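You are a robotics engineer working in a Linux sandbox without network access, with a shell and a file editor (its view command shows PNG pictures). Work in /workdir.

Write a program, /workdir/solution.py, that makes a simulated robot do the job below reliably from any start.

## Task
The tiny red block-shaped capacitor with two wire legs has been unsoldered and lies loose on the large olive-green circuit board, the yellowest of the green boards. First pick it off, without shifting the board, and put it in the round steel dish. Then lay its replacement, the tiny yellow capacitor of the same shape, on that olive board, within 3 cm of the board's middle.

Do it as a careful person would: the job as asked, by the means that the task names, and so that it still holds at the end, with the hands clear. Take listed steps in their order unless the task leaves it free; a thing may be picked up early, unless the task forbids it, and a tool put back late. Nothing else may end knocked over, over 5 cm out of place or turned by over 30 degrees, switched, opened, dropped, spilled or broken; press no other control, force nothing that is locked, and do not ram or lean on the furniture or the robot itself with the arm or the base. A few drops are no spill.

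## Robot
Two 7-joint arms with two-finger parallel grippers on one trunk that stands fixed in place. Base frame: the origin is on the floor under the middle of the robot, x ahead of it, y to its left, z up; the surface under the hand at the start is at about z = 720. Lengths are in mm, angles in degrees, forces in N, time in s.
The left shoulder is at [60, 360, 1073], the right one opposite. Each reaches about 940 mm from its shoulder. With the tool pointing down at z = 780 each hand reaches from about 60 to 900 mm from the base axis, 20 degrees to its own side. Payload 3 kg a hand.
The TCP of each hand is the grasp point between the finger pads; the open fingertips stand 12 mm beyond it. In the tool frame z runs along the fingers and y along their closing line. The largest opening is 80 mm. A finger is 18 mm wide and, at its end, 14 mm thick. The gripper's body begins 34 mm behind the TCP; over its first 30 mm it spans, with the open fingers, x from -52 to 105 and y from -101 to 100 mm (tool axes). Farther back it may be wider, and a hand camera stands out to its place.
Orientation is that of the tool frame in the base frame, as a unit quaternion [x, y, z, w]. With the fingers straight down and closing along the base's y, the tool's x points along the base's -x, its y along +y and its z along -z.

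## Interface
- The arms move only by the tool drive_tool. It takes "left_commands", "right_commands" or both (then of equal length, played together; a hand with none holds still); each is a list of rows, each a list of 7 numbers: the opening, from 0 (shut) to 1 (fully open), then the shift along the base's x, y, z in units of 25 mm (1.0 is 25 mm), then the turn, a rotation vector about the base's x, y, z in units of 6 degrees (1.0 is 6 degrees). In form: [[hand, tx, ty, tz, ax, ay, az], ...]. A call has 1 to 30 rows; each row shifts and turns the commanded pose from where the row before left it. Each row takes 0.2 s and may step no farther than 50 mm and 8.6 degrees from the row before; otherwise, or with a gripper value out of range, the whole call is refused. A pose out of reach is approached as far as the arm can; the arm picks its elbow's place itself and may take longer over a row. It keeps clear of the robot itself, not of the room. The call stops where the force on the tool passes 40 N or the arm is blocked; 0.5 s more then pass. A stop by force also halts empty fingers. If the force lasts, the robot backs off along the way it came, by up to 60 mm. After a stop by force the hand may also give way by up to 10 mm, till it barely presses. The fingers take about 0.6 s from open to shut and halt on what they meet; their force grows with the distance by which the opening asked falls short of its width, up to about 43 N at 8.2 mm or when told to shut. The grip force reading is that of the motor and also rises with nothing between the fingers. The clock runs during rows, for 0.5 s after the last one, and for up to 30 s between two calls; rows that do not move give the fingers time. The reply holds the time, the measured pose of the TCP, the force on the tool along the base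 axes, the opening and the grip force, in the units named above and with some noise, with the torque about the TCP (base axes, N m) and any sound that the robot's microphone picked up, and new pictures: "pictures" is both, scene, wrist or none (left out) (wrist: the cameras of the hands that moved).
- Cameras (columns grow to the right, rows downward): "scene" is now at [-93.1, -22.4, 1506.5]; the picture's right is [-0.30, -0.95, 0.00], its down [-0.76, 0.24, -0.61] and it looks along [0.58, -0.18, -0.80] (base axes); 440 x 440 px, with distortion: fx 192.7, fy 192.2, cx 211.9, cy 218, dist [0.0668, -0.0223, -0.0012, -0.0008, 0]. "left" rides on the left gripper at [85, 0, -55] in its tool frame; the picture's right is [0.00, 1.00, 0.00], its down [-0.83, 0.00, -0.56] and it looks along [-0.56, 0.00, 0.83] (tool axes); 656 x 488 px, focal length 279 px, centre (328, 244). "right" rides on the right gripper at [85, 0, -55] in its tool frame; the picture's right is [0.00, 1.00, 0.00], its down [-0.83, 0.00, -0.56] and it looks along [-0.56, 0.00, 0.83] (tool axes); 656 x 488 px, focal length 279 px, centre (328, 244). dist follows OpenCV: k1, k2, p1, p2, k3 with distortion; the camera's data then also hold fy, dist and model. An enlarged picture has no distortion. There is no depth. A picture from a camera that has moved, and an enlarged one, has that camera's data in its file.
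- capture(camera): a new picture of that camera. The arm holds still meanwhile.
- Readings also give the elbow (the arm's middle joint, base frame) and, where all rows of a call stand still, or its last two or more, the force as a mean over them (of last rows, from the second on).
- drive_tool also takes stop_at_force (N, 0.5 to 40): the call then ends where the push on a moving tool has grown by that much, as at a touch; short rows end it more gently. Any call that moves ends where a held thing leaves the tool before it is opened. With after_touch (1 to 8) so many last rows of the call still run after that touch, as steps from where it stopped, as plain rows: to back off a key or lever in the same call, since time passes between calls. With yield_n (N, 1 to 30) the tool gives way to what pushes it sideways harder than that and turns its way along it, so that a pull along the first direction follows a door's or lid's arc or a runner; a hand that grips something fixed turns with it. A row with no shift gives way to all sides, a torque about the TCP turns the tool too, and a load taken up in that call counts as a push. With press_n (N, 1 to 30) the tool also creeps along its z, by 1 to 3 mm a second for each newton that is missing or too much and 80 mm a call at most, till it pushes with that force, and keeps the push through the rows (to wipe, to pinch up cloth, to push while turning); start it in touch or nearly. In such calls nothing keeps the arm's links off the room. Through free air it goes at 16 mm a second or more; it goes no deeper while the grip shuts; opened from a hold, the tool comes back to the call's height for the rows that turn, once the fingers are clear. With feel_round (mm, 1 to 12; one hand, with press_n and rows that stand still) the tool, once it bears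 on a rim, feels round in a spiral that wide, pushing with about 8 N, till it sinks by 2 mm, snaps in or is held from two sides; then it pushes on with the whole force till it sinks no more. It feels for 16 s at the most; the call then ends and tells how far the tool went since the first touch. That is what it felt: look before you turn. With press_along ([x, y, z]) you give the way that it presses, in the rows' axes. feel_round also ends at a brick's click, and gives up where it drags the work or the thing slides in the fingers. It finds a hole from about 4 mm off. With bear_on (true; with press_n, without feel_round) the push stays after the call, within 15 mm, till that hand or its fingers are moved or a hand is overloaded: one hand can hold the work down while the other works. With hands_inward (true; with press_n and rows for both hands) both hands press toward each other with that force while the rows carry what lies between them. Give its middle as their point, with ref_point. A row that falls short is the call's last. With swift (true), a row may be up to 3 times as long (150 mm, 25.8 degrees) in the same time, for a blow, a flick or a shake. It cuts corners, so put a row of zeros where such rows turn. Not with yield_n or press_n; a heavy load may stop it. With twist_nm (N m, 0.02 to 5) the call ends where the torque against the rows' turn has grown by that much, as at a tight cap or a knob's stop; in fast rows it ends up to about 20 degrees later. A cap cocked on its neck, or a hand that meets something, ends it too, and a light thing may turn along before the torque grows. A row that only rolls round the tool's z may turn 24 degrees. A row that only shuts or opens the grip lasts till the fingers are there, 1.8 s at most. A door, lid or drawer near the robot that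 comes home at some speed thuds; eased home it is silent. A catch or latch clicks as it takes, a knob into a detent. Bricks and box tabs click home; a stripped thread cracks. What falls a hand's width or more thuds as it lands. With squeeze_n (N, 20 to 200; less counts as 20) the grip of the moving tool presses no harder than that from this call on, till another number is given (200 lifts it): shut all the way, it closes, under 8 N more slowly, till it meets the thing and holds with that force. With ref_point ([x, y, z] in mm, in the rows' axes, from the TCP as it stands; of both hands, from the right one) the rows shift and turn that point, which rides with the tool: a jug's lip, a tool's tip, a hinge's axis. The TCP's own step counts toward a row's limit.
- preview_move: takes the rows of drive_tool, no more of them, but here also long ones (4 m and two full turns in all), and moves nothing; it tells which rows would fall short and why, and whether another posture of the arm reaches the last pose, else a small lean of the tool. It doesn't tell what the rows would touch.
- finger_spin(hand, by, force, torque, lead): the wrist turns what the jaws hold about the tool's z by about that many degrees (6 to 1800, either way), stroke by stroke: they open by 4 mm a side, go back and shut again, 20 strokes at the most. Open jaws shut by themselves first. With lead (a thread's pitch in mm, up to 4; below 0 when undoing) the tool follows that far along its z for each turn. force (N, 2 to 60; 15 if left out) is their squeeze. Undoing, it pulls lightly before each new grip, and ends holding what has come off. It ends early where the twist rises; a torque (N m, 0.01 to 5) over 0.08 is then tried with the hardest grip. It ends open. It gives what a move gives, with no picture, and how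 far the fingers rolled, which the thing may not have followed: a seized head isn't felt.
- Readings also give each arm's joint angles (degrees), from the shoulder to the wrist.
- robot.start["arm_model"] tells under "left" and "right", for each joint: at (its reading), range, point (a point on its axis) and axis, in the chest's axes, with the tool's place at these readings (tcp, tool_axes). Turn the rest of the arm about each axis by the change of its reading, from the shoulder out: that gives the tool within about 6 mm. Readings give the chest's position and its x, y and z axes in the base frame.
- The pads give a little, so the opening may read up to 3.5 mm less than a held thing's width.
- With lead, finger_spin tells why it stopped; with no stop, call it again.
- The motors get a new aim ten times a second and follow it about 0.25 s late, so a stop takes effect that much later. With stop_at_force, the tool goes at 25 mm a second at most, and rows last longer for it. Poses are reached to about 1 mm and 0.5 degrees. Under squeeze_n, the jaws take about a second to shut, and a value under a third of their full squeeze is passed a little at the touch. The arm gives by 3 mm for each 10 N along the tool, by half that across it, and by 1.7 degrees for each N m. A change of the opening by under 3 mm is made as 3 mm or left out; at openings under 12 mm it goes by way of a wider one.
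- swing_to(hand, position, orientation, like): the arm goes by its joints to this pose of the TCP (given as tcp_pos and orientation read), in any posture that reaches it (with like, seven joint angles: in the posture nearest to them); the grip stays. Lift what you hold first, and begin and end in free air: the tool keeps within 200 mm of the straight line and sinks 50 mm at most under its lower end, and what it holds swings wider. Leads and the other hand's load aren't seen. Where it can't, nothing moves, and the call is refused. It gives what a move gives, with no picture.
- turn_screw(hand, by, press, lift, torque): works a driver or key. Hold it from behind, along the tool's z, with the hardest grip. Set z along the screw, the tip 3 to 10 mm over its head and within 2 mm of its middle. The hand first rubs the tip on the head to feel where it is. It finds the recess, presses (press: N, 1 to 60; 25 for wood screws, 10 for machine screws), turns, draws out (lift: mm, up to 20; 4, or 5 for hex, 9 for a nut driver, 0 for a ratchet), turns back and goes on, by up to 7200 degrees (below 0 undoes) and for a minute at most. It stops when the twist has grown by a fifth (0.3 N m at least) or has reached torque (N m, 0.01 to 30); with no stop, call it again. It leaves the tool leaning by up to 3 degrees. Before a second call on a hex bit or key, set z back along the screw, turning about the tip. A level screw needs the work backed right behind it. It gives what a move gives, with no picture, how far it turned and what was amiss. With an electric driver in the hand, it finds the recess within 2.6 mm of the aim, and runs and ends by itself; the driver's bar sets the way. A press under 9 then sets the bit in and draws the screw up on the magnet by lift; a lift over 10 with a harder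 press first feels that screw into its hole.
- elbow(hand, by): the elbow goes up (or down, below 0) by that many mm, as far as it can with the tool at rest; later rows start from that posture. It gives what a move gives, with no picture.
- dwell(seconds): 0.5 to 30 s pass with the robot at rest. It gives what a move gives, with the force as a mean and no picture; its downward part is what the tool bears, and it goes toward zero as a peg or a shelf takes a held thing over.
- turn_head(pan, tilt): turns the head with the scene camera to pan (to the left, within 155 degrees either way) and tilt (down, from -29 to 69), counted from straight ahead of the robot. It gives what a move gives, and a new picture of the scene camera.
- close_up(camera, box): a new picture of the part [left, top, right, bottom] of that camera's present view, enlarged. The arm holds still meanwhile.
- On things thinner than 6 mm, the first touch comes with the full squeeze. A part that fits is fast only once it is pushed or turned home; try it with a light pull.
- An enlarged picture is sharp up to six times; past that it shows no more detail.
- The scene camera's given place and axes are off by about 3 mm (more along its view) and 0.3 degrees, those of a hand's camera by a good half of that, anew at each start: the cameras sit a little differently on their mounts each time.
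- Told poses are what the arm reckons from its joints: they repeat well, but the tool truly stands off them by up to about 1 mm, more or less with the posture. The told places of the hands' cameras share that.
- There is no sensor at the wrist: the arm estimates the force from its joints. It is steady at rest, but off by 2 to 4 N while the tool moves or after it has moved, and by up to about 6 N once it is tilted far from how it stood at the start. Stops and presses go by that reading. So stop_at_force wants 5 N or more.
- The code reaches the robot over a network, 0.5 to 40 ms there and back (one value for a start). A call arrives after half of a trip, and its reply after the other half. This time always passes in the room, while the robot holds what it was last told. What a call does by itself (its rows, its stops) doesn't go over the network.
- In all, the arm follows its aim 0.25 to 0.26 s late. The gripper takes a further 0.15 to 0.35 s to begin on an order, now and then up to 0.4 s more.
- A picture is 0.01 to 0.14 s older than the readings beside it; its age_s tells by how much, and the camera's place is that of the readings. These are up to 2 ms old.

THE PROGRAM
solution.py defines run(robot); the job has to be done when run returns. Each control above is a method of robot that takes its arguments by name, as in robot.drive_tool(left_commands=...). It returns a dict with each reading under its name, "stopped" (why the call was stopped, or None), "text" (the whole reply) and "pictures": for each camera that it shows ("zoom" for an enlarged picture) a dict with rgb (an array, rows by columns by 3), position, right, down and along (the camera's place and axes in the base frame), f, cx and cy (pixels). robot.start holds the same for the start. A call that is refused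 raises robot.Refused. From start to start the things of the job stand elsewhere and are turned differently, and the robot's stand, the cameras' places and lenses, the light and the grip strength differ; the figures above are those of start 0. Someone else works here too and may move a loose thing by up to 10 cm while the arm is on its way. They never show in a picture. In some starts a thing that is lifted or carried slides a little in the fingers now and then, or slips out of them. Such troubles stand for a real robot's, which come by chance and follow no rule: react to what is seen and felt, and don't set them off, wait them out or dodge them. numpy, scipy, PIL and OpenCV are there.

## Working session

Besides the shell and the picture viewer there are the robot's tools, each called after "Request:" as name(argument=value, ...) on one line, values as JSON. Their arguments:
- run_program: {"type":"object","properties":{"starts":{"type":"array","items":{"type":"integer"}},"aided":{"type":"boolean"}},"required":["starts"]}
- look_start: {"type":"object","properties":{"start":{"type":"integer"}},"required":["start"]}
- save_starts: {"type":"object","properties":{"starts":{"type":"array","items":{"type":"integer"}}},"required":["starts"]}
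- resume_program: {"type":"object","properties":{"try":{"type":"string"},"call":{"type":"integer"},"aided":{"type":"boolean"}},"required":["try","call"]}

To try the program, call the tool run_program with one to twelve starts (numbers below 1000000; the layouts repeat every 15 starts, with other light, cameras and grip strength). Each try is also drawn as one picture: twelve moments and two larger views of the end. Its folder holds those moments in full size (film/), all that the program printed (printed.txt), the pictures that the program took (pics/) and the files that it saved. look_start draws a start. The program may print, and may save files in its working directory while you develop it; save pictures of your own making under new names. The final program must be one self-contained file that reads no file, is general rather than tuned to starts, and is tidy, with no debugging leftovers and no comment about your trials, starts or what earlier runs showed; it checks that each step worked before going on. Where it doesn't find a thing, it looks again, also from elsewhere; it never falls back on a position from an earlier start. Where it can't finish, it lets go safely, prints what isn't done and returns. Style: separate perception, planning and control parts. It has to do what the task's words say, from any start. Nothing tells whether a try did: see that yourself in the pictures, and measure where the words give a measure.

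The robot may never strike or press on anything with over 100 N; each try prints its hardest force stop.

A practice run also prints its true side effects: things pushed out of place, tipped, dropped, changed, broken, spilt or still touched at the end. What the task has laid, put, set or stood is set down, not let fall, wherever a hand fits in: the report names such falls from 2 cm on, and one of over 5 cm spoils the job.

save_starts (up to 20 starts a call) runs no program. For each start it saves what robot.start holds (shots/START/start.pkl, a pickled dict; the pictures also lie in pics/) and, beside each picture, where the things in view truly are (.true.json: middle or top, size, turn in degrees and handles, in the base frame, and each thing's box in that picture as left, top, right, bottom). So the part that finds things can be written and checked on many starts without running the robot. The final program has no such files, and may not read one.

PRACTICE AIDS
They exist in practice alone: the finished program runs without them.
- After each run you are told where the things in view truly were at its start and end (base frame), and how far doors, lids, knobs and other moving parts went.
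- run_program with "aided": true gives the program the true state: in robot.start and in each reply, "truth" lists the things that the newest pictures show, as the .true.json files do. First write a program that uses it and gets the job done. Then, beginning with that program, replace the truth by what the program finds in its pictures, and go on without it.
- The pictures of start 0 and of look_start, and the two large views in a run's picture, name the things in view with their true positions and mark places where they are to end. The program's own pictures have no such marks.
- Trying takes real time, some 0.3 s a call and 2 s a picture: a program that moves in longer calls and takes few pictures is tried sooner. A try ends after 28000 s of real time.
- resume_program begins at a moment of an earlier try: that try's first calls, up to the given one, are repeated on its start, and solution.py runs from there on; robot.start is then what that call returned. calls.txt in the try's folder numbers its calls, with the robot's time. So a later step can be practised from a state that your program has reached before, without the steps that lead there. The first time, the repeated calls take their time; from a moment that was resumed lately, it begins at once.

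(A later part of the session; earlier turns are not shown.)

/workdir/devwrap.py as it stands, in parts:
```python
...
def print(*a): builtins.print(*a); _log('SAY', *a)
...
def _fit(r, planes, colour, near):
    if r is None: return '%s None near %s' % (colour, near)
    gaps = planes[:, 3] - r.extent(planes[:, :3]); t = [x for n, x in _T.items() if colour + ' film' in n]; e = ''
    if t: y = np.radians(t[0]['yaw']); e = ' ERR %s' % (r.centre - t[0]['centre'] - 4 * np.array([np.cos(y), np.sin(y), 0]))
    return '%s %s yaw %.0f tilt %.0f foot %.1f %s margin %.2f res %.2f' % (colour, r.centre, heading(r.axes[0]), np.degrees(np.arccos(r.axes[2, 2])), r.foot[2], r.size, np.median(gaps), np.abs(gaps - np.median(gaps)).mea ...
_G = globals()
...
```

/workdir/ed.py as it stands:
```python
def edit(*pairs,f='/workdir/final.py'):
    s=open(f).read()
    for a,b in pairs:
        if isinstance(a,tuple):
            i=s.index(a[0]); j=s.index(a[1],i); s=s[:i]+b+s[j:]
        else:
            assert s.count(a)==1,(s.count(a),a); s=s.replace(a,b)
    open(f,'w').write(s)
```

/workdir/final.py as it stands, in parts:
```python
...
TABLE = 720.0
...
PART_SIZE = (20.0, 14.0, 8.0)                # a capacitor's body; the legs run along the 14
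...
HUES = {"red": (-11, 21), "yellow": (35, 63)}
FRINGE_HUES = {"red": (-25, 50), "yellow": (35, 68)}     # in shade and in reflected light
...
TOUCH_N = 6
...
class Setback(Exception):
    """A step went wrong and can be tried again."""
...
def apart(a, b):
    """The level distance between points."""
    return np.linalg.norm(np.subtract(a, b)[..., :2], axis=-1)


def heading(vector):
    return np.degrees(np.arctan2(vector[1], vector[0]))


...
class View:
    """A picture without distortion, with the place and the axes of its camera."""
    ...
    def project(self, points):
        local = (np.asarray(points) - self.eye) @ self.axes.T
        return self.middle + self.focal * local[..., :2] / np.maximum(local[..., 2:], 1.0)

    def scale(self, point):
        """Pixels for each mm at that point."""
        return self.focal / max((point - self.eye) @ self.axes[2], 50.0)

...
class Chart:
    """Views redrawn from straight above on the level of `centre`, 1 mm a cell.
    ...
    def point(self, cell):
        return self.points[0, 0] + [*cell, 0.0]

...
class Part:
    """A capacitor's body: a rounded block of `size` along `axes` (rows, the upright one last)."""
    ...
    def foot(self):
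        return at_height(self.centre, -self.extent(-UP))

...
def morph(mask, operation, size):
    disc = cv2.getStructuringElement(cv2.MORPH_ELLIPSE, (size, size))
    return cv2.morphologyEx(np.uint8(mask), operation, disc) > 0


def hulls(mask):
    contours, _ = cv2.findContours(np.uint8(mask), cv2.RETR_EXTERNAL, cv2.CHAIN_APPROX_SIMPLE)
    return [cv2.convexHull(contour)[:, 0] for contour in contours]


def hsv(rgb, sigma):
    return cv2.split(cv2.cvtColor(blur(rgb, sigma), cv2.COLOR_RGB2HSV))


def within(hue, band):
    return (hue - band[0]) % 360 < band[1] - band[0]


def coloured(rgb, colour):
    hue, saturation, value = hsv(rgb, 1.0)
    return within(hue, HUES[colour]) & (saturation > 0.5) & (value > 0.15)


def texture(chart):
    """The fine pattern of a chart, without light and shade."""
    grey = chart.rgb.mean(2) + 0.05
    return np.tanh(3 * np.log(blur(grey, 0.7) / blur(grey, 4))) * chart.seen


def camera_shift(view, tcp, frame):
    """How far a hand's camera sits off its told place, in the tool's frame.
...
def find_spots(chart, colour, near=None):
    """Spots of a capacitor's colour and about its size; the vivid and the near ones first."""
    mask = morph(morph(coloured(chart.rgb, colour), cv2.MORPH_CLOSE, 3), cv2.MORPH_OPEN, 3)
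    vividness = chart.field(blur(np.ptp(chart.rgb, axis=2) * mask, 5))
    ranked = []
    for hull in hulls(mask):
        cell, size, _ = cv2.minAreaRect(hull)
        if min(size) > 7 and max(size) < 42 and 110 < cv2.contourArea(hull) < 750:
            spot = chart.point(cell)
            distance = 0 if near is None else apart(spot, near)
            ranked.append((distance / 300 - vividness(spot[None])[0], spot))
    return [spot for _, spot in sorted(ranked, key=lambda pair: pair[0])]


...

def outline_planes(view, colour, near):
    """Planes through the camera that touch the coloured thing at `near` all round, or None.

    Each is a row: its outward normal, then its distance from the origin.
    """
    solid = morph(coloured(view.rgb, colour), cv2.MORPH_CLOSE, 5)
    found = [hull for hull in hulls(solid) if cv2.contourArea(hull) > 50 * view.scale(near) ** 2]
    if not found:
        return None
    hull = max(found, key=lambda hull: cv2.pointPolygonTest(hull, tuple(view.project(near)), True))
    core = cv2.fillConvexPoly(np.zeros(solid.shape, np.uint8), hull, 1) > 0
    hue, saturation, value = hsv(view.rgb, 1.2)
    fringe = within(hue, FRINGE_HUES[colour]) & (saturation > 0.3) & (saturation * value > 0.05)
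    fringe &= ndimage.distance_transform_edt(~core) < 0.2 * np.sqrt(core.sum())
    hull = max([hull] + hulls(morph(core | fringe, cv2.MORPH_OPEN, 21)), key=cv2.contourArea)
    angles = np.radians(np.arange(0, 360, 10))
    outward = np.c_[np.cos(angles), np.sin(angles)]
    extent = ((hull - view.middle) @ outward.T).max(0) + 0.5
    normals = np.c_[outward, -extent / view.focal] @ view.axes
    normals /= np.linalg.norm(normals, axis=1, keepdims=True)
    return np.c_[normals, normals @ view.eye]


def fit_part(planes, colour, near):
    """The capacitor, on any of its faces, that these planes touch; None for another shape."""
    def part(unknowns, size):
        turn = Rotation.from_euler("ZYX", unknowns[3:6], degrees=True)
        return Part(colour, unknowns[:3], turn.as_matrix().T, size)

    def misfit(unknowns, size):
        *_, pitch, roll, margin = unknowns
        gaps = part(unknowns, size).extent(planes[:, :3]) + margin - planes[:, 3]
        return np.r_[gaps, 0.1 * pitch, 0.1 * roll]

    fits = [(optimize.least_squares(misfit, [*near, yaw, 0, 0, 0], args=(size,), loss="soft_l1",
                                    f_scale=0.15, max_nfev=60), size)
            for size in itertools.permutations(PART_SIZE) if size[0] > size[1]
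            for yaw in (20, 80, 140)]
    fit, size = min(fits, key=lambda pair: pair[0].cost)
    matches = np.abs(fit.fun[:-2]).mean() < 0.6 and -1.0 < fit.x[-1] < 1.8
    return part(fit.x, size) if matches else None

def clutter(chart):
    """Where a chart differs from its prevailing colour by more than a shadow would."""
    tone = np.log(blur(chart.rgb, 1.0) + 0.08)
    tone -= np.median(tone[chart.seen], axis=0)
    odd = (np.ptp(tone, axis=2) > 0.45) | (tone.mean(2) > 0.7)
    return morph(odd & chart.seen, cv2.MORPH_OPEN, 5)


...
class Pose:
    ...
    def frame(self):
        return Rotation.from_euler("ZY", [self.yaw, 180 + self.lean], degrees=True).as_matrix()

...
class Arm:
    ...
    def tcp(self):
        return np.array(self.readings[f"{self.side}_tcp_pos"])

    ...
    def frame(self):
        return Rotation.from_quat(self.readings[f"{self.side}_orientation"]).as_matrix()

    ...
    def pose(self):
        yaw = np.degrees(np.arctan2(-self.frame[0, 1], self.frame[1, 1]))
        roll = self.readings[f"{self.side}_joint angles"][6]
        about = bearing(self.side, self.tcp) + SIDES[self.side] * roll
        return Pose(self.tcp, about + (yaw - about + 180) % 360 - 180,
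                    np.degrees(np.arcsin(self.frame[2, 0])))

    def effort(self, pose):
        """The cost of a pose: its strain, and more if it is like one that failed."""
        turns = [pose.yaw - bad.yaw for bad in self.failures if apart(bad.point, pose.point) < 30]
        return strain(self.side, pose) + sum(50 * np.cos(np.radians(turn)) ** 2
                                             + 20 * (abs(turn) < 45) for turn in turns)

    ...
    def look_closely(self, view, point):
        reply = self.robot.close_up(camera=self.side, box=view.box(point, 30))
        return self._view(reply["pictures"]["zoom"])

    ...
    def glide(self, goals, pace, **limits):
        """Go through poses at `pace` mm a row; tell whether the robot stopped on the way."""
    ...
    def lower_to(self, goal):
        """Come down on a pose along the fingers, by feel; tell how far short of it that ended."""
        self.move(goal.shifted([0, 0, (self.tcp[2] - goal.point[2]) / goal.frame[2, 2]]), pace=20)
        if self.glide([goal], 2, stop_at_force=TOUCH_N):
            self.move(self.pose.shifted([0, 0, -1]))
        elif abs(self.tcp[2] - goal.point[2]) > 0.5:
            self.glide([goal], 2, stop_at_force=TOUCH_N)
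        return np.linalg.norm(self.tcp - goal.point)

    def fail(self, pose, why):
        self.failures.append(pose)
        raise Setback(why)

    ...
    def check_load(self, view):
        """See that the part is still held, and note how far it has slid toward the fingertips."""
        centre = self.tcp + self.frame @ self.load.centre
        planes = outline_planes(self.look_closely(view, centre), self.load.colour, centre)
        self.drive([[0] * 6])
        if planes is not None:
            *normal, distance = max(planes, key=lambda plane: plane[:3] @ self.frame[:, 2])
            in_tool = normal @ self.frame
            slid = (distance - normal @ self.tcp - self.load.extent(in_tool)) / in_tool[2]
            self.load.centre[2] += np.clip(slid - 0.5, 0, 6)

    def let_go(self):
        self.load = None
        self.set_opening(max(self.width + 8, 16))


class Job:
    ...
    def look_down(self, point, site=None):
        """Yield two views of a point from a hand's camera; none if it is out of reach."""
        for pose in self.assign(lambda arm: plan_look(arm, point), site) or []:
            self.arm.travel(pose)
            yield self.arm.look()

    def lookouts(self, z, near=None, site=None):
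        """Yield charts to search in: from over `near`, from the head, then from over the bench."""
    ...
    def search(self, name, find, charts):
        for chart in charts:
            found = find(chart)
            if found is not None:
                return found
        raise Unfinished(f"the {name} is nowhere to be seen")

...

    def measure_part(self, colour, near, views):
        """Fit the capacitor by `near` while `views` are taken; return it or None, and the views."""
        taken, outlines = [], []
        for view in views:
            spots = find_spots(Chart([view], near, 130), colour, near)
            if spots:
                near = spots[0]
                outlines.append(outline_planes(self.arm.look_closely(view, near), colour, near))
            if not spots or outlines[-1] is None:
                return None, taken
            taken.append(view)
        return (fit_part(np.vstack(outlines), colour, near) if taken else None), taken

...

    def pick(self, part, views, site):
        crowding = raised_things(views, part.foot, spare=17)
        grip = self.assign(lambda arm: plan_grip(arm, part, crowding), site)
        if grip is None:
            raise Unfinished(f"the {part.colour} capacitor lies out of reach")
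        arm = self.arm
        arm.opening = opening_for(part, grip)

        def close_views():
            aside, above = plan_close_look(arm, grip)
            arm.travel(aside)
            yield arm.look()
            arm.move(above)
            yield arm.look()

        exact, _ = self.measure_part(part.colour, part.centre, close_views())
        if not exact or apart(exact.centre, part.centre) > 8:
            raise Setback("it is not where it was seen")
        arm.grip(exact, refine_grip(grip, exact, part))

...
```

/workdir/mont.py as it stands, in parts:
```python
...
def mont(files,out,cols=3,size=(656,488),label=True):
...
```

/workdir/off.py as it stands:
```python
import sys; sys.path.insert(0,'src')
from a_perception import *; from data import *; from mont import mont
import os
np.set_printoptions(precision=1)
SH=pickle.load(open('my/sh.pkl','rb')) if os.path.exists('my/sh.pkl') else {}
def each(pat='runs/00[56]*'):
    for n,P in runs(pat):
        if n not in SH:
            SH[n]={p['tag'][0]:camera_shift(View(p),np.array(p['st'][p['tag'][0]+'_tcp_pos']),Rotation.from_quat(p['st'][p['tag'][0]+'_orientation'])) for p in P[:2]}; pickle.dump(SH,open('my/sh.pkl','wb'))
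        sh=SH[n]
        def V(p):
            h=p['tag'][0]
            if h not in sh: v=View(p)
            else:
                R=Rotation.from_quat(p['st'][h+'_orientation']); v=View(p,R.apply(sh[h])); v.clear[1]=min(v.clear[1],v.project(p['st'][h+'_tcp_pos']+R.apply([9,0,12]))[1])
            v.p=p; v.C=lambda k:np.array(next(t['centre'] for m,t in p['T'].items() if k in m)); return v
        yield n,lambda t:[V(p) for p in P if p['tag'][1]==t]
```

Request:
run_program(starts=[0,6], aided=true)

```text
start 0: the program ran to its end; ended at 155 s after 166 calls; force stops 0; side effects: none; picture: runs/007_start0/film.png
truly, at the start (base frame, mm): red film capacitor middle [763.0, 45.0, 759.0], turned -90.0 degrees; steel parts dish middle [336.0, -308.0, 741.0], turned -85.0 degrees; olive power supply board middle [803.0, 41.0, 738.0], turned -101.0 degrees; red handle housing middle [568.0, 47.0, 730.0], turned -89.0 degrees; cream wire offcut middle [608.0, 35.0, 733.0]; tiny blue sensor board middle [635.0, 24.0, 724.0], turned -40.0 degrees; blackened glass fuse middle [347.0, -317.0, 737.0], turned -55.0 degrees; cut-off white plug middle [606.0, -205.0, 727.0], turned -118.0 degrees; black remote control middle [578.0, -325.0, 729.0], turned -8.0 degrees; long screwdriver middle [851.0, 124.0, 730.0], turned -35.0 degrees; small grey capacitor middle [775.0, 85.0, 759.0], turned -121.0 degrees; slate capacitor middle [704.0, -47.0, 744.0], turned 132.0 degrees; black iron plug middle [684.0, -336.0, 743.0], turned -90.0 degrees; red strip switch middle [677.0, -378.0, 751.0], turned to -12.0 degrees (shut -12.0, open 12.0); small black capacitor middle [810.0, -19.0, 759.0], turned 134.0 degrees; small clear cup middle [738.0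, -207.0, 730.0], turned -48.0 degrees
truly, at the end (base frame, mm): red film capacitor middle [763.0, 45.0, 759.0], turned -90.0 degrees; steel parts dish middle [336.0, -308.0, 741.0], turned -85.0 degrees; olive power supply board middle [803.0, 41.0, 738.0], turned -101.0 degrees; small flux brush middle [556.0, -681.0, 724.0], turned -88.0 degrees; flux tin lid middle [610.0, -680.0, 739.0], turned -90.0 degrees; tin of flux paste middle [610.0, -680.0, 730.0], turned -90.0 degrees; blackened glass fuse middle [347.0, -317.0, 737.0], turned -55.0 degrees; black remote control middle [578.0, -325.0, 729.0], turned -8.0 degrees; red strip switch middle [677.0, -378.0, 751.0], turned to -12.0 degrees (shut -12.0, open 12.0); block battery middle [650.0, -790.0, 744.0], turned -80.0 degrees; blue solder sucker middle [575.0, -834.0, 730.0], turned -90.0 degrees; black iron plug middle [684.0, -336.0, 743.0], turned -90.0 degrees
truly, parts that move: red strip switch turns from -12 (shut) to 12 (open) degrees: -12 at the start, -12 to -12 on the way, -12 at the end
The red capacitor: it is not where it was seen; trying again.
The red capacitor: it is not where it was seen; trying again.
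The red capacitor: it is not where it was seen; trying again.
The red capacitor: it is not where it was seen; trying again.
The red capacitor: it is not where it was seen; trying again.
The red capacitor: it is not where it was seen; trying again.
The red capacitor: it is not where it was seen; trying again.
The red capacitor: it is not where it was seen; trying again.
The red capacitor: it is not where it was seen; trying again.
Not done: the red capacitor into the dish and the yellow capacitor onto the board (the red capacitor was not seen in its place after 9 attempts).

start 6: the program ran to its end; ended at 119 s after 103 calls; force stops 0; side effects: none; picture: runs/007_start6/film.png
truly, at the start (base frame, mm): red film capacitor middle [813.0, -5.0, 759.0], turned -90.0 degrees; steel parts dish middle [425.0, -387.0, 741.0], turned 43.0 degrees; olive power supply board middle [853.0, -9.0, 738.0], turned -101.0 degrees; red handle housing middle [618.0, -3.0, 730.0], turned -89.0 degrees; cream wire offcut middle [658.0, -15.0, 733.0]; long screwdriver middle [901.0, 75.0, 730.0], turned -35.0 degrees; small grey capacitor middle [825.0, 35.0, 759.0], turned -121.0 degrees; tiny blue sensor board middle [685.0, -26.0, 724.0], turned -40.0 degrees; blackened glass fuse middle [426.0, -373.0, 737.0], turned 73.0 degrees; black remote control middle [628.0, -375.0, 729.0], turned -8.0 degrees; slate capacitor middle [754.0, -97.0, 744.0], turned 132.0 degrees; cut-off white plug middle [656.0, -255.0, 727.0], turned -118.0 degrees; black iron plug middle [734.0, -385.0, 743.0], turned -90.0 degrees; red strip switch middle [727.0, -427.0, 751.0], turned to -12.0 degrees (shut -12.0, open 12.0); small black capacitor middle [860.0, -69.0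, 759.0], turned 134.0 degrees; blue disc capacitor middle [915.0, 19.0, 758.0], turned 74.0 degrees
truly, at the end (base frame, mm): red film capacitor middle [446.0, -397.0, 738.0], turned 73.0 degrees; steel parts dish middle [425.0, -387.0, 741.0], turned 43.0 degrees; new yellow film capacitor middle [847.0, -12.0, 759.0], turned 23.0 degrees; olive power supply board middle [853.0, -8.0, 738.0], turned -101.0 degrees; blackened glass fuse middle [426.0, -373.0, 737.0], turned 73.0 degrees; small flux brush middle [606.0, -730.0, 724.0], turned -88.0 degrees; black remote control middle [628.0, -375.0, 729.0], turned -8.0 degrees; flux tin lid middle [660.0, -730.0, 739.0], turned -90.0 degrees; tin of flux paste middle [660.0, -730.0, 730.0], turned -90.0 degrees; black iron plug middle [734.0, -385.0, 743.0], turned -90.0 degrees
truly, parts that move: red strip switch turns from -12 (shut) to 12 (open) degrees: -12 at the start, -12 to -12 on the way, -12 at the end
Done: the red capacitor lies in the dish, the yellow one on the board's middle.
```

```bash
cd /workdir && grep -v "glide" runs/007_start0/log.txt | head -32 | cut -c1-170; echo; sed 's/ F \[[^]]*\]//; s/via \[\] //' runs/007_start6/log.txt | tail -n +15 | cut -c1-170
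```

```text
0.9 set_opening 80 -> 80.0 [#-1 0.0s]
1.9 camera_shift [0.7 0.4 0.1] [#0 0.5s]
4.6 camera_shift [0.8 0.4 0.1] [#1 0.5s]
7.2 camera_shift [0.6 0.2 0.1] [#2 0.5s]
8.7 set_opening 80 -> 80.0 [#2 0.0s]
9.6 camera_shift [-2.3  2.1  0.4] [#3 0.5s]
11.8 camera_shift [-2.5  2.2  0.6] [#4 0.3s]
13.9 camera_shift [-2.3  1.9  0.2] [#5 0.4s]
15.5 find_dish [ 338. -310.  762.] [#10 0.2s]
15.5 find_board [821.2  40.3 740. ] [#10 1.2s]
26.9 find_surface [821.2  40.3 755. ] [#12 0.3s]
26.9 find_board [802.9  41.2 755. ] [#12 0.2s]
28.9 find_spots [[763.0, 44.0], [772.0, 173.0]] [#13 0.0s]
34.7 find_spots [[762.0, 44.0], [751.0, 168.0]] [#14 0.0s]
36.3 find_spots [] [#16 0.0s]
37.6 find_spots [[756.0, 188.0], [748.0, 174.0], [683.0, 230.0]] [#17 0.0s]
39.1 find_spots [[759.0, 194.0]] [#19 0.0s]
39.1 fit_part red None near [759.4 194.2 760. ] [#20 0.4s]
44.4 find_spots [[765.0, 40.0], [730.0, 168.0], [666.0, 229.0]] [#25 0.1s]
50.2 find_spots [[762.0, 45.0], [746.0, 163.0], [879.0, -34.0]] [#26 0.0s]
51.6 find_spots [[762.0, 45.0], [751.0, 169.0]] [#28 0.0s]
51.6 fit_part red [762.   41.6 760.1] yaw 179 tilt 1 foot 755.9 (20.0, 14.0, 8.0) margin 0.37 res 0.12 ERR [-1.   0.6  1.1] [#29 0.2s]
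51.6 find_dish None [#29 0.0s]
51.6 holds False [#29 0.1s]
51.6 plan_grip left 3 [762.   41.6 769.4] -91 0 [#29 0.1s]
51.6 plan_grip right 40 [761.9  41.6 770.7] 179 9 [#29 0.1s]
56.0 find_spots [[763.0, 45.0]] [#30 0.0s]
57.4 find_spots [[641.0, 30.0]] [#32 0.0s]
57.4 fit_part red None near [640.5  30.  760.1] [#33 0.3s]
57.4 SAY The red capacitor: it is not where it was seen; trying again.
61.7 find_spots [[772.0, 45.0], [754.0, 173.0]] [#34 0.0s]
62.9 find_spots [[772.0, 44.0], [757.0, 170.0]] [#35 0.0s]

14.7 find_dish [ 425. -391.  762.] [#10 0.4s]
14.7 find_board [874.5 -12.1 740. ] [#10 1.1s]
24.3 glide right [815.6  19.9 895. ] 188 21 err [-0.9 -0.  -0.8] w 80.0 j [  17   61   19   57  -31   46 -146] d 693 [#10 0.0s]
25.8 glide right [827.  -59.3 895. ] 188 21 err [ 0.4 -0.2  0.6] w 80.0 j [   9   55   20   69  -31   40 -150] d 669 [#11 0.0s]
25.8 find_surface [874.5 -12.1 755.5] [#12 0.3s]
25.8 find_board [852.5  -9.3 755.5] [#12 0.2s]
27.8 glide right [803.1  12.6 906. ] 204 14 err [0.6 0.4 0.2] w 80.0 j [  13   62   26   54  -28   55 -167] d 696 [#12 0.0s]
27.8 find_spots [[813.0, -8.0], [817.0, 126.0], [743.0, 175.0]] [#13 0.0s]
29.1 glide right [779.5  20.2 909.4] 205 7 err [-0.5 -1.  -0.8] w 80.0 j [  14   62   27   52  -26   64 -168] d 702 [#13 0.0s]
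29.1 find_spots [[812.0, -8.0], [815.0, 117.0]] [#14 0.0s]
30.5 glide right [813.4 -52.3 909.4] 205 7 err [0.  0.7 0.4] w 80.0 j [   9   62   27   51  -26   64 -174] d 702 [#15 0.0s]
30.5 find_spots [[813.0, -8.0], [818.0, 112.0], [688.0, -42.0]] [#16 0.0s]
30.5 fit_part red [812.6  -9.  759.8] yaw 180 tilt 1 foot 755.6 (20.0, 14.0, 8.0) margin 0.50 res 0.07 ERR [-0.4  0.   0.8] [#17 0.2s]
30.5 find_dish None [#17 0.0s]
30.5 holds False [#17 0.1s]
30.5 plan_grip left 52 [812.2  -9.  771.5] -180 21 [#17 0.1s]
30.5 plan_grip right 49 [812.3  -9.  771.3] 180 18 [#17 0.1s]
32.6 glide right [793.6 -53.9 830. ] 180 18 err [-0.7 -0.5  0.4] w 25.7 j [  12   56   16   74  -32   38 -138] d 656 [#17 0.0s]
33.6 glide right [793.6 -53.9 828.4] 180 18 err [0.5 0.4 0. ] w 25.7 j [  12   57   16   74  -32   38 -138] d 656 [#17 0.0s]
33.6 find_spots [[813.0, -8.0], [818.0, 108.0]] [#18 0.0s]
34.8 glide right [798.4  -8.9 814.1] 180 18 err [0.  0.  0.3] w 25.7 j [  17   63   15   63  -32   41 -136] d 681 [#19 0.0s]
34.8 find_spots [[813.0, -8.0], [818.0, 109.0]] [#20 0.0s]
34.8 fit_part red [812.6  -8.8 759.5] yaw 0 tilt 1 foot 755.5 (20.0, 14.0, 8.0) margin 0.54 res 0.07 ERR [-0.4  0.2  0.5] [#21 0.2s]
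36.0 glide right [798.3  -8.8 814.4] 179 18 err [-0.  -0.2 -0.1] w 25.7 j [  17   64   16   63  -32   42 -136] d 681 [#21 0.0s]
41.4 glide right [812.3  -9.  771.3] 179 18 err [ 0.1  0.6 -0.5] w 25.7 j [  18   73   15   52  -31   42 -138] d 700 [#21 0.0s]
42.3 glide right [812.3  -9.  771.3] 179 18 err [-0.3 -0.5 -0.6] w 25.7 j [  18   73   15   52  -31   42 -138] d 700 [#21 0.0s]
42.3 lower_to 0.9 [#21 0.0s]
43.6 set_opening 0 -> 13.7 [#21 0.0s]
43.6 grip [-2.9 -0.7 10.9] [#21 0.0s]
44.7 glide right [812.   -9.5 787.6] 179 18 err [-0.5  0.   0.3] w 13.7 j [  17   70   15   55  -31   42 -138] d 697 [#21 0.0s]
44.7 plan_route  [#21 0.1s]
50.9 glide right [ 437.1 -391.3  787.6] -5 0 via [[644.0, -95.0], [548.0, -250.0]] err [ 0.3 -1.   0.4] w 13.3 j [ 10  14 -11 158  16   9 -12] d 301 [#21 0.0s]
50.9 find_dish [ 424. -387.  762.] [#22 0.0s]
51.8 check_load [-2.9 -0.7 13.1] [#23 0.1s]
51.8 plan_release right 45 [ 442.5 -392.4  755.7] -19 0 [#23 0.1s]
53.2 glide right [ 442.5 -392.4  788. ] -19 0 err [ 0.1 -0.3 -0.9] w 13.3 j [ 13  14 -13 157  20   9   0] d 306 [#23 0.0s]
57.1 glide right [ 442.5 -392.4  755.7] -19 0 err [ 0.2  0.2 -0. ] w 13.3 j [  7  21  -6 155  25   5  -4] d 316 [#23 0.0s]
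57.1 lower_to 0.3 [#23 0.0s]
58.5 set_opening 21 -> 21.1 [#23 0.0s]
60.3 glide right [ 442.6 -392.2  830. ] -19 0 err [-0.4 -0.3  0. ] w 21.1 j [ 20   5 -23 159   7  17  10] d 299 [#23 0.0s]
61.7 glide right [ 439.2 -432.1  889. ] -5 0 err [-0.1  0.4  0.1] w 21.1 j [ 15  -8 -28 159  -8  28   0] d 299 [#23 0.0s]
61.7 find_spots [[447.0, -393.0]] [#24 0.0s]
62.9 glide right [ 443.5 -433.   889. ] -5 0 err [0.6 0.3 0.3] w 21.1 j [ 16  -7 -28 158  -7  28  -1] d 303 [#24 0.0s]
62.9 find_spots [[447.0, -393.0]] [#25 0.0s]
64.3 glide right [ 450.4 -353.3  889. ] -5 0 err [ 0.1 -0.   0.2] w 21.1 j [ 20  -6 -20 158  -5  28   9] d 303 [#26 0.0s]
64.3 find_spots [[447.0, -390.0]] [#27 0.0s]
64.3 fit_part red [ 447.9 -393.   734. ] yaw 162 tilt 9 foot 728.9 (20.0, 14.0, 8.0) margin 1.15 res 0.55 ERR [ 0.8  0.2 -4. ] [#28 0.3s]
64.3 find_dish [ 424.9 -387.   762. ] [#28 0.0s]
64.3 holds True [#28 0.1s]
67.1 glide right [ 420. -560. 1020.] 0 0 err [-0.3  0.  -1.1] w 21.1 j [  8 -24 -37 147 -18  54 -15] d 359 [#28 0.0s]
68.1 find_spots [[478.0, 133.0], [793.0, -422.0]] [#33 0.1s]
74.0 glide right [509.  107.1 875. ] 50 0 err [0.6 1.2 0.2] w 21.1 j [ 48  31  -2 104   2  45  -4] d 560 [#33 0.0s]
74.0 find_spots [[476.0, 135.0]] [#34 0.0s]
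75.4 glide right [448.  158.9 875. ] 50 0 err [ 0.1 -0.3 -0.6] w 21.1 j [ 54  31  -1 105   1  44   3] d 560 [#35 0.0s]
75.4 find_spots [[477.0, 135.0]] [#36 0.0s]
75.4 fit_part yellow [476.8 135.  724.5] yaw 89 tilt 1 foot 720.4 (20.0, 14.0, 8.0) margin 0.79 res 0.05 ERR [-0.2 -0.1  0.5] [#37 0.2s]
75.4 find_board None [#37 0.0s]
75.4 holds False [#37 0.1s]
75.4 plan_grip left 17 [476.8 135.  733.9] -1 0 [#37 0.1s]
75.4 plan_grip right 18 [476.8 135.  733.9] -1 0 [#37 0.1s]
78.4 glide right [476.3  90.  830. ] -1 0 err [0.2 0.1 1.1] w 32.4 j [ 59  32 -12 113  10  36  41] d 526 [#37 0.0s]
79.5 glide right [476.3  90.  793.9] -1 0 err [-0.1  0.1 -0.6] w 32.4 j [ 58  36 -10 112  11  32  41] d 530 [#37 0.0s]
79.5 find_spots [[478.0, 135.0]] [#38 0.0s]
80.7 glide right [476.8 135.  778.9] -1 0 err [-0.1  0.2  0.2] w 32.4 j [ 59  42 -10 103  11  35  44] d 566 [#39 0.0s]
80.7 find_spots [[478.0, 135.0]] [#40 0.0s]
80.7 fit_part yellow [476.8 134.7 724.2] yaw 89 tilt 1 foot 720.1 (20.0, 14.0, 8.0) margin 0.79 res 0.04 ERR [-0.2 -0.3  0.2] [#41 0.4s]
82.1 glide right [476.8 135.  779.1] -1 0 err [0.3 0.1 0.1] w 32.4 j [ 59  42  -9 103  11  36  44] d 566 [#41 0.0s]
87.5 glide right [476.8 135.  733.9] -1 0 err [-0.1 -0.3 -0.4] w 32.4 j [ 58  48  -8 101  12  32  43] d 575 [#41 0.0s]
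87.5 lower_to 0.5 [#41 0.0s]
88.8 set_opening 0 -> 19.5 [#41 0.0s]
88.8 grip [-0.2  0.   9.4] [#41 0.0s]
90.3 glide right [476.6 134.7 785.3] -1 -0 err [-0.1 -0.2 -0.6] w 19.5 j [ 59  41  -9 104  10  36  44] d 564 [#41 0.0s]
90.3 plan_route  [#41 0.1s]
97.7 glide right [848.7 -10.9 785.3] 204 27 via [[622.0, 142.0], [725.0, 38.0]] err [ 0.2  0.4 -1. ] w 19.1 j [  12   77   23   48  -34   31 -167] d 705 [#41 0.0s]
97.7 find_board [853.4  -9.4 755.5] [#42 0.2s]
98.6 check_load [-0.2  0.  13.5] [#43 0.1s]
98.6 plan_release right 67 [847.4 -12.  775.7] 204 30 [#43 0.2s]
99.7 glide right [842.8 -14.  784.4] 204 30 err [-0.2  0.1  1.1] w 19.1 j [  11   74   21   56  -36   26 -163] d 693 [#43 0.0s]
101.6 glide right [847.4 -12.  775.7] 204 30 err [ 0.5 -0.4  2.6] w 19.1 j [  12   76   22   52  -35   26 -164] d 700 [#43 0.0s]
102.7 glide right [847.4 -12.  775.7] 204 30 err [ 1.  -0.3  2.3] w 19.1 j [  12   77   22   51  -35   26 -164] d 700 [#43 0.0s]
102.7 lower_to 2.5 [#43 0.0s]
104.4 set_opening 27 -> 27.3 [#43 0.0s]
106.2 glide right [848.2 -12.3 830. ] 204 30 err [-1.3  0.1 -5.2] w 27.3 j [  10   70   22   58  -35   27 -163] d 690 [#43 0.0s]
107.1 glide right [848.2 -12.3 830. ] 204 30 err [ 0.   0.8 -0.1] w 27.3 j [  10   69   22   58  -35   28 -163] d 690 [#43 0.0s]
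108.4 glide right [798.9   9.7 906. ] 204 14 err [-0.6 -0.3  0.8] w 27.3 j [  11   60   27   59  -29   53 -166] d 691 [#43 0.0s]
108.4 find_spots [[851.0, -11.0], [844.0, 106.0]] [#44 0.0s]
109.6 glide right [801.3  11.1 906. ] 204 14 err [ 0.4 -0.2 -0.5] w 27.3 j [  12   61   27   56  -29   54 -166] d 694 [#44 0.0s]
109.6 find_spots [[851.0, -10.0], [844.0, 105.0]] [#45 0.0s]
111.2 glide right [833.7 -62.1 906. ] 204 14 err [0.1 0.4 0.1] w 27.3 j [   6   61   28   56  -28   54 -173] d 694 [#46 0.0s]
111.2 find_spots [[851.0, -11.0]] [#47 0.0s]
111.2 fit_part yellow [850.9 -11.3 759.6] yaw 114 tilt 1 foot 755.6 (20.0, 14.0, 8.0) margin 0.60 res 0.09 ERR [ 0.2 -0.8  0.6] [#48 0.3s]
111.2 find_board [853.2  -9.6 755.5] [#48 0.2s]
111.2 holds True [#48 0.3s]
111.2 SAY Done: the red capacitor lies in the dish, the yellow one on the board's middle.
119.0 glide right [ 420. -560. 1020.] 0 0 err [-0.1  0.8 -0.4] w 27.3 j [-24 -20  -5 148  -2  52 -28] d 359 [#48 0.0s]
```

```bash
cd /workdir && cat > show.py <<'E'
import sys,pickle,cv2,glob; from mont import mont
ims=[]
for a in sys.argv[1:]:
    d,ix=a.split(':'); P=pickle.load(open('runs/%s_start%s/pics.pkl'%tuple(d.split('_')),'rb'))
    for i in ix.split(','):
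        im=P[int(i)]['rgb'][...,::-1].copy(); cv2.putText(im,d+':'+i,(3,16),0,.6,(0,255,255)); ims.append(im)
mont(ims,'my/a.png',min(4,len(ims)),(440,328))
E
python3 show.py 007_0:16,32,30,31 007_6:23,26,28,43; grep -E "^(99.7|101.6|102.7|104.4)" runs/007_start6/log.txt
```

```text
99.7 glide right [842.8 -14.  784.4] 204 30 via [] err [-0.2  0.1  1.1] w 19.1 F [0.9, 0.9, 0.5] j [  11   74   21   56  -36   26 -163] d 693 [#43 0.0s]
101.6 glide right [847.4 -12.  775.7] 204 30 via [] err [ 0.5 -0.4  2.6] w 19.1 F [-1.8, -1.4, 3.7] j [  12   76   22   52  -35   26 -164] d 700 [#43 0.0s]
102.7 glide right [847.4 -12.  775.7] 204 30 via [] err [ 1.  -0.3  2.3] w 19.1 F [-0.7, -0.8, 6.2] j [  12   77   22   51  -35   26 -164] d 700 [#43 0.0s]
102.7 lower_to 2.5 [#43 0.0s]
104.4 set_opening 27 -> 27.3 [#43 0.0s]
```

View /workdir/my/a.png

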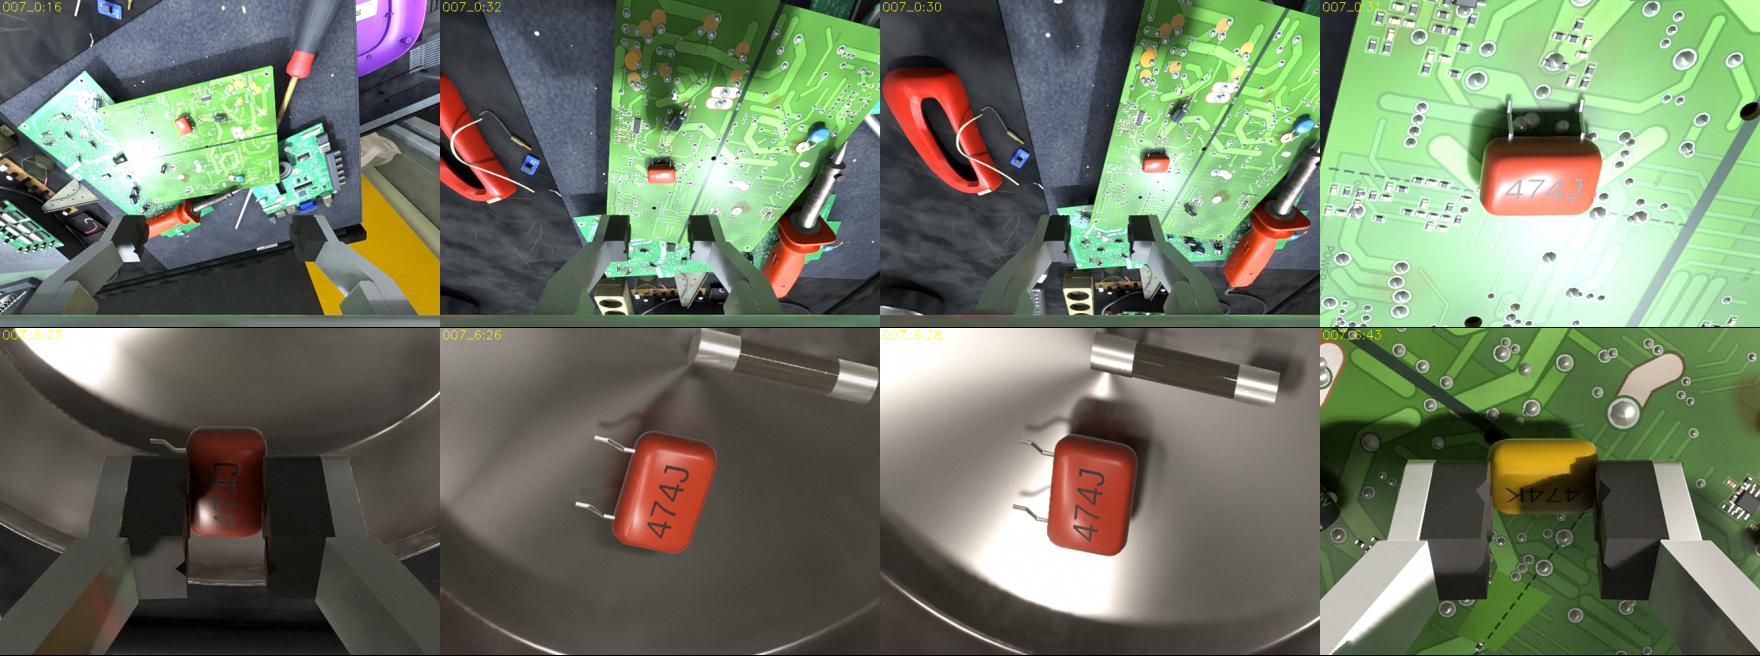

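```bash
cd /workdir && python3 - <<'E'
from ed import edit
edit(
(('def coloured','def texture'),'''def coloured(rgb, colour, sigma):
    hue, saturation, value = hsv(rgb, sigma)
    mask = within(hue, HUES[colour]) & (saturation > 0.5) & (value > 0.15)
    return morph(mask, cv2.MORPH_CLOSE, 5)


'''),
("morph(morph(coloured(chart.rgb, colour), cv2.MORPH_CLOSE, 3), cv2.MORPH_OPEN, 3)","morph(coloured(chart.rgb, colour, 0.5), cv2.MORPH_OPEN, 3)"),
("min(size) > 7 and max(size) < 42 and 110 < cv2.contourArea(hull) < 750","min(size) > 4 and max(size) < 42 and 70 < cv2.contourArea(hull) < 750"),
(('def outline_planes','def clutter'),'''def outline_planes(view, colour, near):
    """Planes through the camera that touch the coloured thing at `near` all round, or None.

    There are two sets, round its pure colour and round that with a fringe of shade and glare.
    A plane is its outward normal followed by its distance from the origin.
    """
    found = [hull for hull in hulls(coloured(view.rgb, colour, 1.0))
             if cv2.contourArea(hull) > 40 * view.scale(near) ** 2]
    if not found:
        return None
    pure = max(found, key=lambda hull: cv2.pointPolygonTest(hull, tuple(view.project(near)), True))
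    core = cv2.fillConvexPoly(np.zeros(view.rgb.shape[:2], np.uint8), pure, 1) > 0
    hue, saturation, value = hsv(view.rgb, 1.2)
    shade = (saturation > 0.3) & (saturation * value > 0.05)
    glare = (saturation > 0.15) & (value > 0.75)
    fringe = within(hue, FRINGE_HUES[colour]) & (shade | glare)
    fringe &= ndimage.distance_transform_edt(~core) < 8 * view.scale(near)
    wide = max([pure] + hulls(morph(core | fringe, cv2.MORPH_OPEN, 21)), key=cv2.contourArea)
    outline_planes.h = pure, wide #DEV
    return np.array([tangent_planes(view, pure), tangent_planes(view, wide)])


def tangent_planes(view, hull):
    angles = np.radians(np.arange(0, 360, 10))
    outward = np.c_[np.cos(angles), np.sin(angles)]
    extent = ((hull - view.middle) @ outward.T).max(0) + 0.5
    normals = np.c_[outward, -extent / view.focal] @ view.axes
    normals /= np.linalg.norm(normals, axis=1, keepdims=True)
    return np.c_[normals, normals @ view.eye]


def fit_part(outlines, colour, near):
    """The capacitor, on any of its faces, that has these outlines; None for another shape."""
    planes = np.hstack(outlines)

    def part(unknowns, size):
        turn = Rotation.from_euler("ZYX", unknowns[3:6], degrees=True)
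        return Part(colour, unknowns[:3], turn.as_matrix().T, size)

    def misfit(unknowns, size):
        *_, pitch, roll, margin = unknowns
        pure, wide = part(unknowns, size).extent(planes[..., :3]) + margin - planes[..., 3]
        return np.r_[np.where(np.abs(pure) < np.abs(wide), pure, wide), 0.1 * pitch, 0.1 * roll]

    fits = [(optimize.least_squares(misfit, [*near, yaw, 0, 0, 0], args=(size,), loss="soft_l1",
                                    f_scale=0.15, max_nfev=60), size)
            for size in itertools.permutations(PART_SIZE) if size[0] > size[1]
            for yaw in (20, 65, 110, 155)]
    fit, size = min(fits, key=lambda pair: pair[0].cost)
    INFO[:] = np.abs(fit.fun[:-2]).mean(), fit.x[-1] #DEV
    matches = np.abs(fit.fun[:-2]).mean() < 0.6 and -1.0 < fit.x[-1] < 1.8
    return part(fit.x, size) if matches else None


INFO = [] #DEV
'''),
(('''            *normal, distance = max(planes''','    def let_go'),'''            *normal, distance = max(planes[0], key=lambda plane: plane[:3] @ self.frame[:, 2])
            outward, down = normal @ self.frame, -self.frame[2]
            excess = distance - normal @ self.tcp - self.load.extent(outward)
            self.load.centre += down * np.clip(excess / max(outward @ down, 0.4), 0, 7)

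'''),
("how far it has slid toward the fingertips","how far it has slid down"),
('''        elif abs(self.tcp[2] - goal.point[2]) > 0.5:
            self.glide([goal], 2, stop_at_force=TOUCH_N)
''',''),
("apart(bad.point, pose.point) < 30","apart(bad.point, pose.point) < 90"),
(('    def measure_part','    def pick'),'''    def measure_part(self, colour, near, views, slack):
        """Fit a capacitor within `slack` of `near` while `views` are taken.

        Returns the part or None, and the views.
        """
        taken, outlines = [], []
        for view in views:
            if slack and not taken:
                near = next(iter(find_spots(Chart([view], near, slack), colour, near)), near)
            taken.append(view)
            outlines.append(outline_planes(self.arm.look_closely(view, near), colour, near))
            if outlines[-1] is None:
                return None, taken
        return fit_part(outlines, colour, near) if taken else None, taken

    def locate(self, colour, near, site):
        """Look for a capacitor till a spot of its colour proves to have its shape."""
        def examine(chart):
            for spot in find_spots(chart, colour, near)[:2]:
                part, views = self.measure_part(colour, spot, self.look_down(spot, site), 120)
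                if part:
                    return part, views
                self.arm.failures.append(self.arm.pose)
            return None

        z = TABLE + 5 if near is None else near[2]
        return self.search(f"{colour} capacitor", examine, self.lookouts(z, near, site))

'''),
("close_views())","close_views(), 0)"),
('raise Setback("it is not where it was seen")','arm.fail(grip, "it is not where it was seen")'),
)
edit(("    gaps = planes[:, 3] - r.extent(planes[:, :3]); t =","    t ="),("np.median(gaps), np.abs(gaps - np.median(gaps)).mean())","INFO[1], INFO[0])"),("None near %s' % (colour, near)","None near %s res %.2f margin %.2f' % (colour, near, *INFO)"),f='devwrap.py')
E
cat > t13.py <<'E'
import off, pickle; from final import *; from mont import mont
ims=[]
def go(n,vs,col,T):
    t=[x for k,x in T.items() if col+' film' in k][0]; y=np.radians(t['yaw']); c=np.array(t['centre'])+4*np.array([np.cos(y),np.sin(y),0]); O=[]
    for v in vs:
        O.append(outline_planes(v,col,c)); im=np.uint8(v.rgb*255)[...,::-1].copy()
        for h,k in zip(outline_planes.h,((255,255,0),(255,0,255))): cv2.polylines(im,[h],True,k,1)
        ims.append(im[110:390,190:470])
    p=fit_part(O,col,c+[3,3,-8]); print(n,col,None if p is None else ((p.centre-c),'%.0f %.0f foot %.1f'%((heading(p.axes[0])-t['yaw'])%180-90,np.degrees(np.arccos(p.axes[2,2])),p.foot[2]),p.size[2]),'%.2f %.2f'%tuple(INFO))
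for d,prs in (('007_start0',[(27,29),(15,31)]),('007_start6',[(26,28)])):
    P=pickle.load(open('runs/%s/pics.pkl'%d,'rb')); sh={}
    F=lambda p:Rotation.from_quat(p['st'][p['tag'][0]+'_orientation']).as_matrix()
    for p in (P[0],P[3]): sh[p['tag'][0]]=camera_shift(View(p),np.array(p['st'][p['tag'][0]+'_tcp_pos']),F(p))
    for pr in prs: go(d,[View(P[i],F(P[i])@sh[P[i]['tag'][0]]) for i in pr],'red',P[pr[1]]['T'])
for n,G in off.each():
    if n=='005_start6': continue
    for k,vs in enumerate(zip(G('capA'),G('capB'))): go(n,vs,'yellow' if k else 'red',vs[1].p['T'])
mont(ims[:60],'my/a.png',12,(150,150))
E
python3 t13.py
```

```text
007_start0 red (array([-1. ,  0.6,  0.9]), '-1 1 foot 755.8', 8.0) 0.08 0.34
007_start0 red (array([-0.2,  0.4, -0.3]), '-1 1 foot 754.5', 8.0) 0.11 0.25
007_start6 red (array([-0. , -0.2, -0.1]), '0 2 foot 733.6', 8.0) 0.05 0.40
005_start1 red (array([ 0.5,  0.1, -0. ]), '-1 1 foot 754.9', 8.0) 0.08 0.28
005_start1 yellow (array([-0.2, -0.7, -0.5]), '-0 1 foot 719.4', 8.0) 0.03 0.77
005_start2 red (array([-0. , -0.2,  1.2]), '2 2 foot 755.9', 8.0) 0.05 0.39
005_start2 yellow (array([ 0.7,  0. , -0.2]), '-0 0 foot 719.7', 8.0) 0.03 0.77
006_start3 red (array([-0. ,  2. ,  0.2]), '-1 2 foot 754.9', 8.0) 0.06 0.37
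006_start3 yellow (array([-0.5,  1. , -0.1]), '-0 1 foot 719.8', 8.0) 0.04 0.75
006_start3 yellow (array([0.1, 1.2, 1.9]), '1 3 foot 756.5', 8.0) 0.06 0.47
006_start4 red (array([-0.3, -0.1,  0.6]), '-1 1 foot 755.5', 8.0) 0.08 0.34
006_start4 yellow (array([0.2, 0.7, 1.7]), '-0 0 foot 721.7', 8.0) 0.03 0.63
006_start5 red (array([0.1, 0.4, 0.6]), '-2 2 foot 755.4', 8.0) 0.06 0.38
006_start5 yellow (array([-0.6, -0.1,  0.4]), '-1 0 foot 720.3', 8.0) 0.03 0.69
006_start6 red (array([0.1, 0.2, 1.3]), '-0 2 foot 756.0', 8.0) 0.06 0.24
006_start6 yellow (array([-0.2, -0.4, -0.4]), '0 2 foot 719.5', 8.0) 0.10 0.79
005_start7 red (array([-0.2,  0.9,  1. ]), '-1 2 foot 755.8', 8.0) 0.07 0.25
005_start7 yellow (array([-1. ,  0.5,  1.8]), '-1 1 foot 721.7', 8.0) 0.07 0.54
006_start8 red (array([0.1, 1. , 0.3]), '-2 0 foot 755.2', 8.0) 0.16 0.34
006_start8 yellow (array([ 0.6,  0.6, -1.1]), '0 1 foot 718.9', 8.0) 0.22 0.86
006_start9 red (array([ 0.9, -0.4,  0.5]), '0 1 foot 755.4', 8.0) 0.05 0.26
006_start9 yellow (array([-0.7,  0. , -0.4]), '-0 0 foot 719.6', 8.0) 0.03 0.67
006_start10 red (array([0.3, 1.4, 1.7]), '-1 1 foot 756.7', 8.0) 0.08 0.19
006_start10 yellow (array([-0.5,  0.8,  0.3]), '1 0 foot 720.3', 8.0) 0.04 0.66
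006_start11 red (array([-0.1,  0.2,  0.2]), '0 1 foot 755.1', 8.0) 0.08 0.33
006_start11 yellow (array([-1. ,  0.1, -0.1]), '0 1 foot 719.9', 8.0) 0.10 0.72
006_start11 yellow (array([-0.8, -0.2,  0.3]), '-0 1 foot 720.2', 8.0) 0.05 0.71
006_start12 red (array([-0.7, -0.2, -1.6]), '-0 2 foot 753.2', 8.0) 0.06 0.45
006_start12 yellow (array([ 0.7,  0.3, -0.3]), '0 0 foot 719.7', 8.0) 0.04 0.74
006_start13 red (array([-0.6,  0.6,  0.1]), '-0 0 foot 755.0', 8.0) 0.05 0.31
006_start13 yellow (array([ 0.5, -1.1,  0.9]), '-0 0 foot 720.8', 8.0) 0.05 0.65
006_start14 red (array([-0. , -0.1,  0.4]), '1 3 foot 754.9', 8.0) 0.06 0.37
006_start14 yellow (array([-0.8, -0.6,  0.9]), '1 1 foot 720.8', 8.0) 0.04 0.68
006_start15 red (array([ 0.5, -1.1, -0.1]), '-1 2 foot 754.8', 8.0) 0.08 0.42
006_start15 yellow (array([-1.2, -0.6,  1.9]), '-0 1 foot 721.8', 8.0) 0.05 0.69
```

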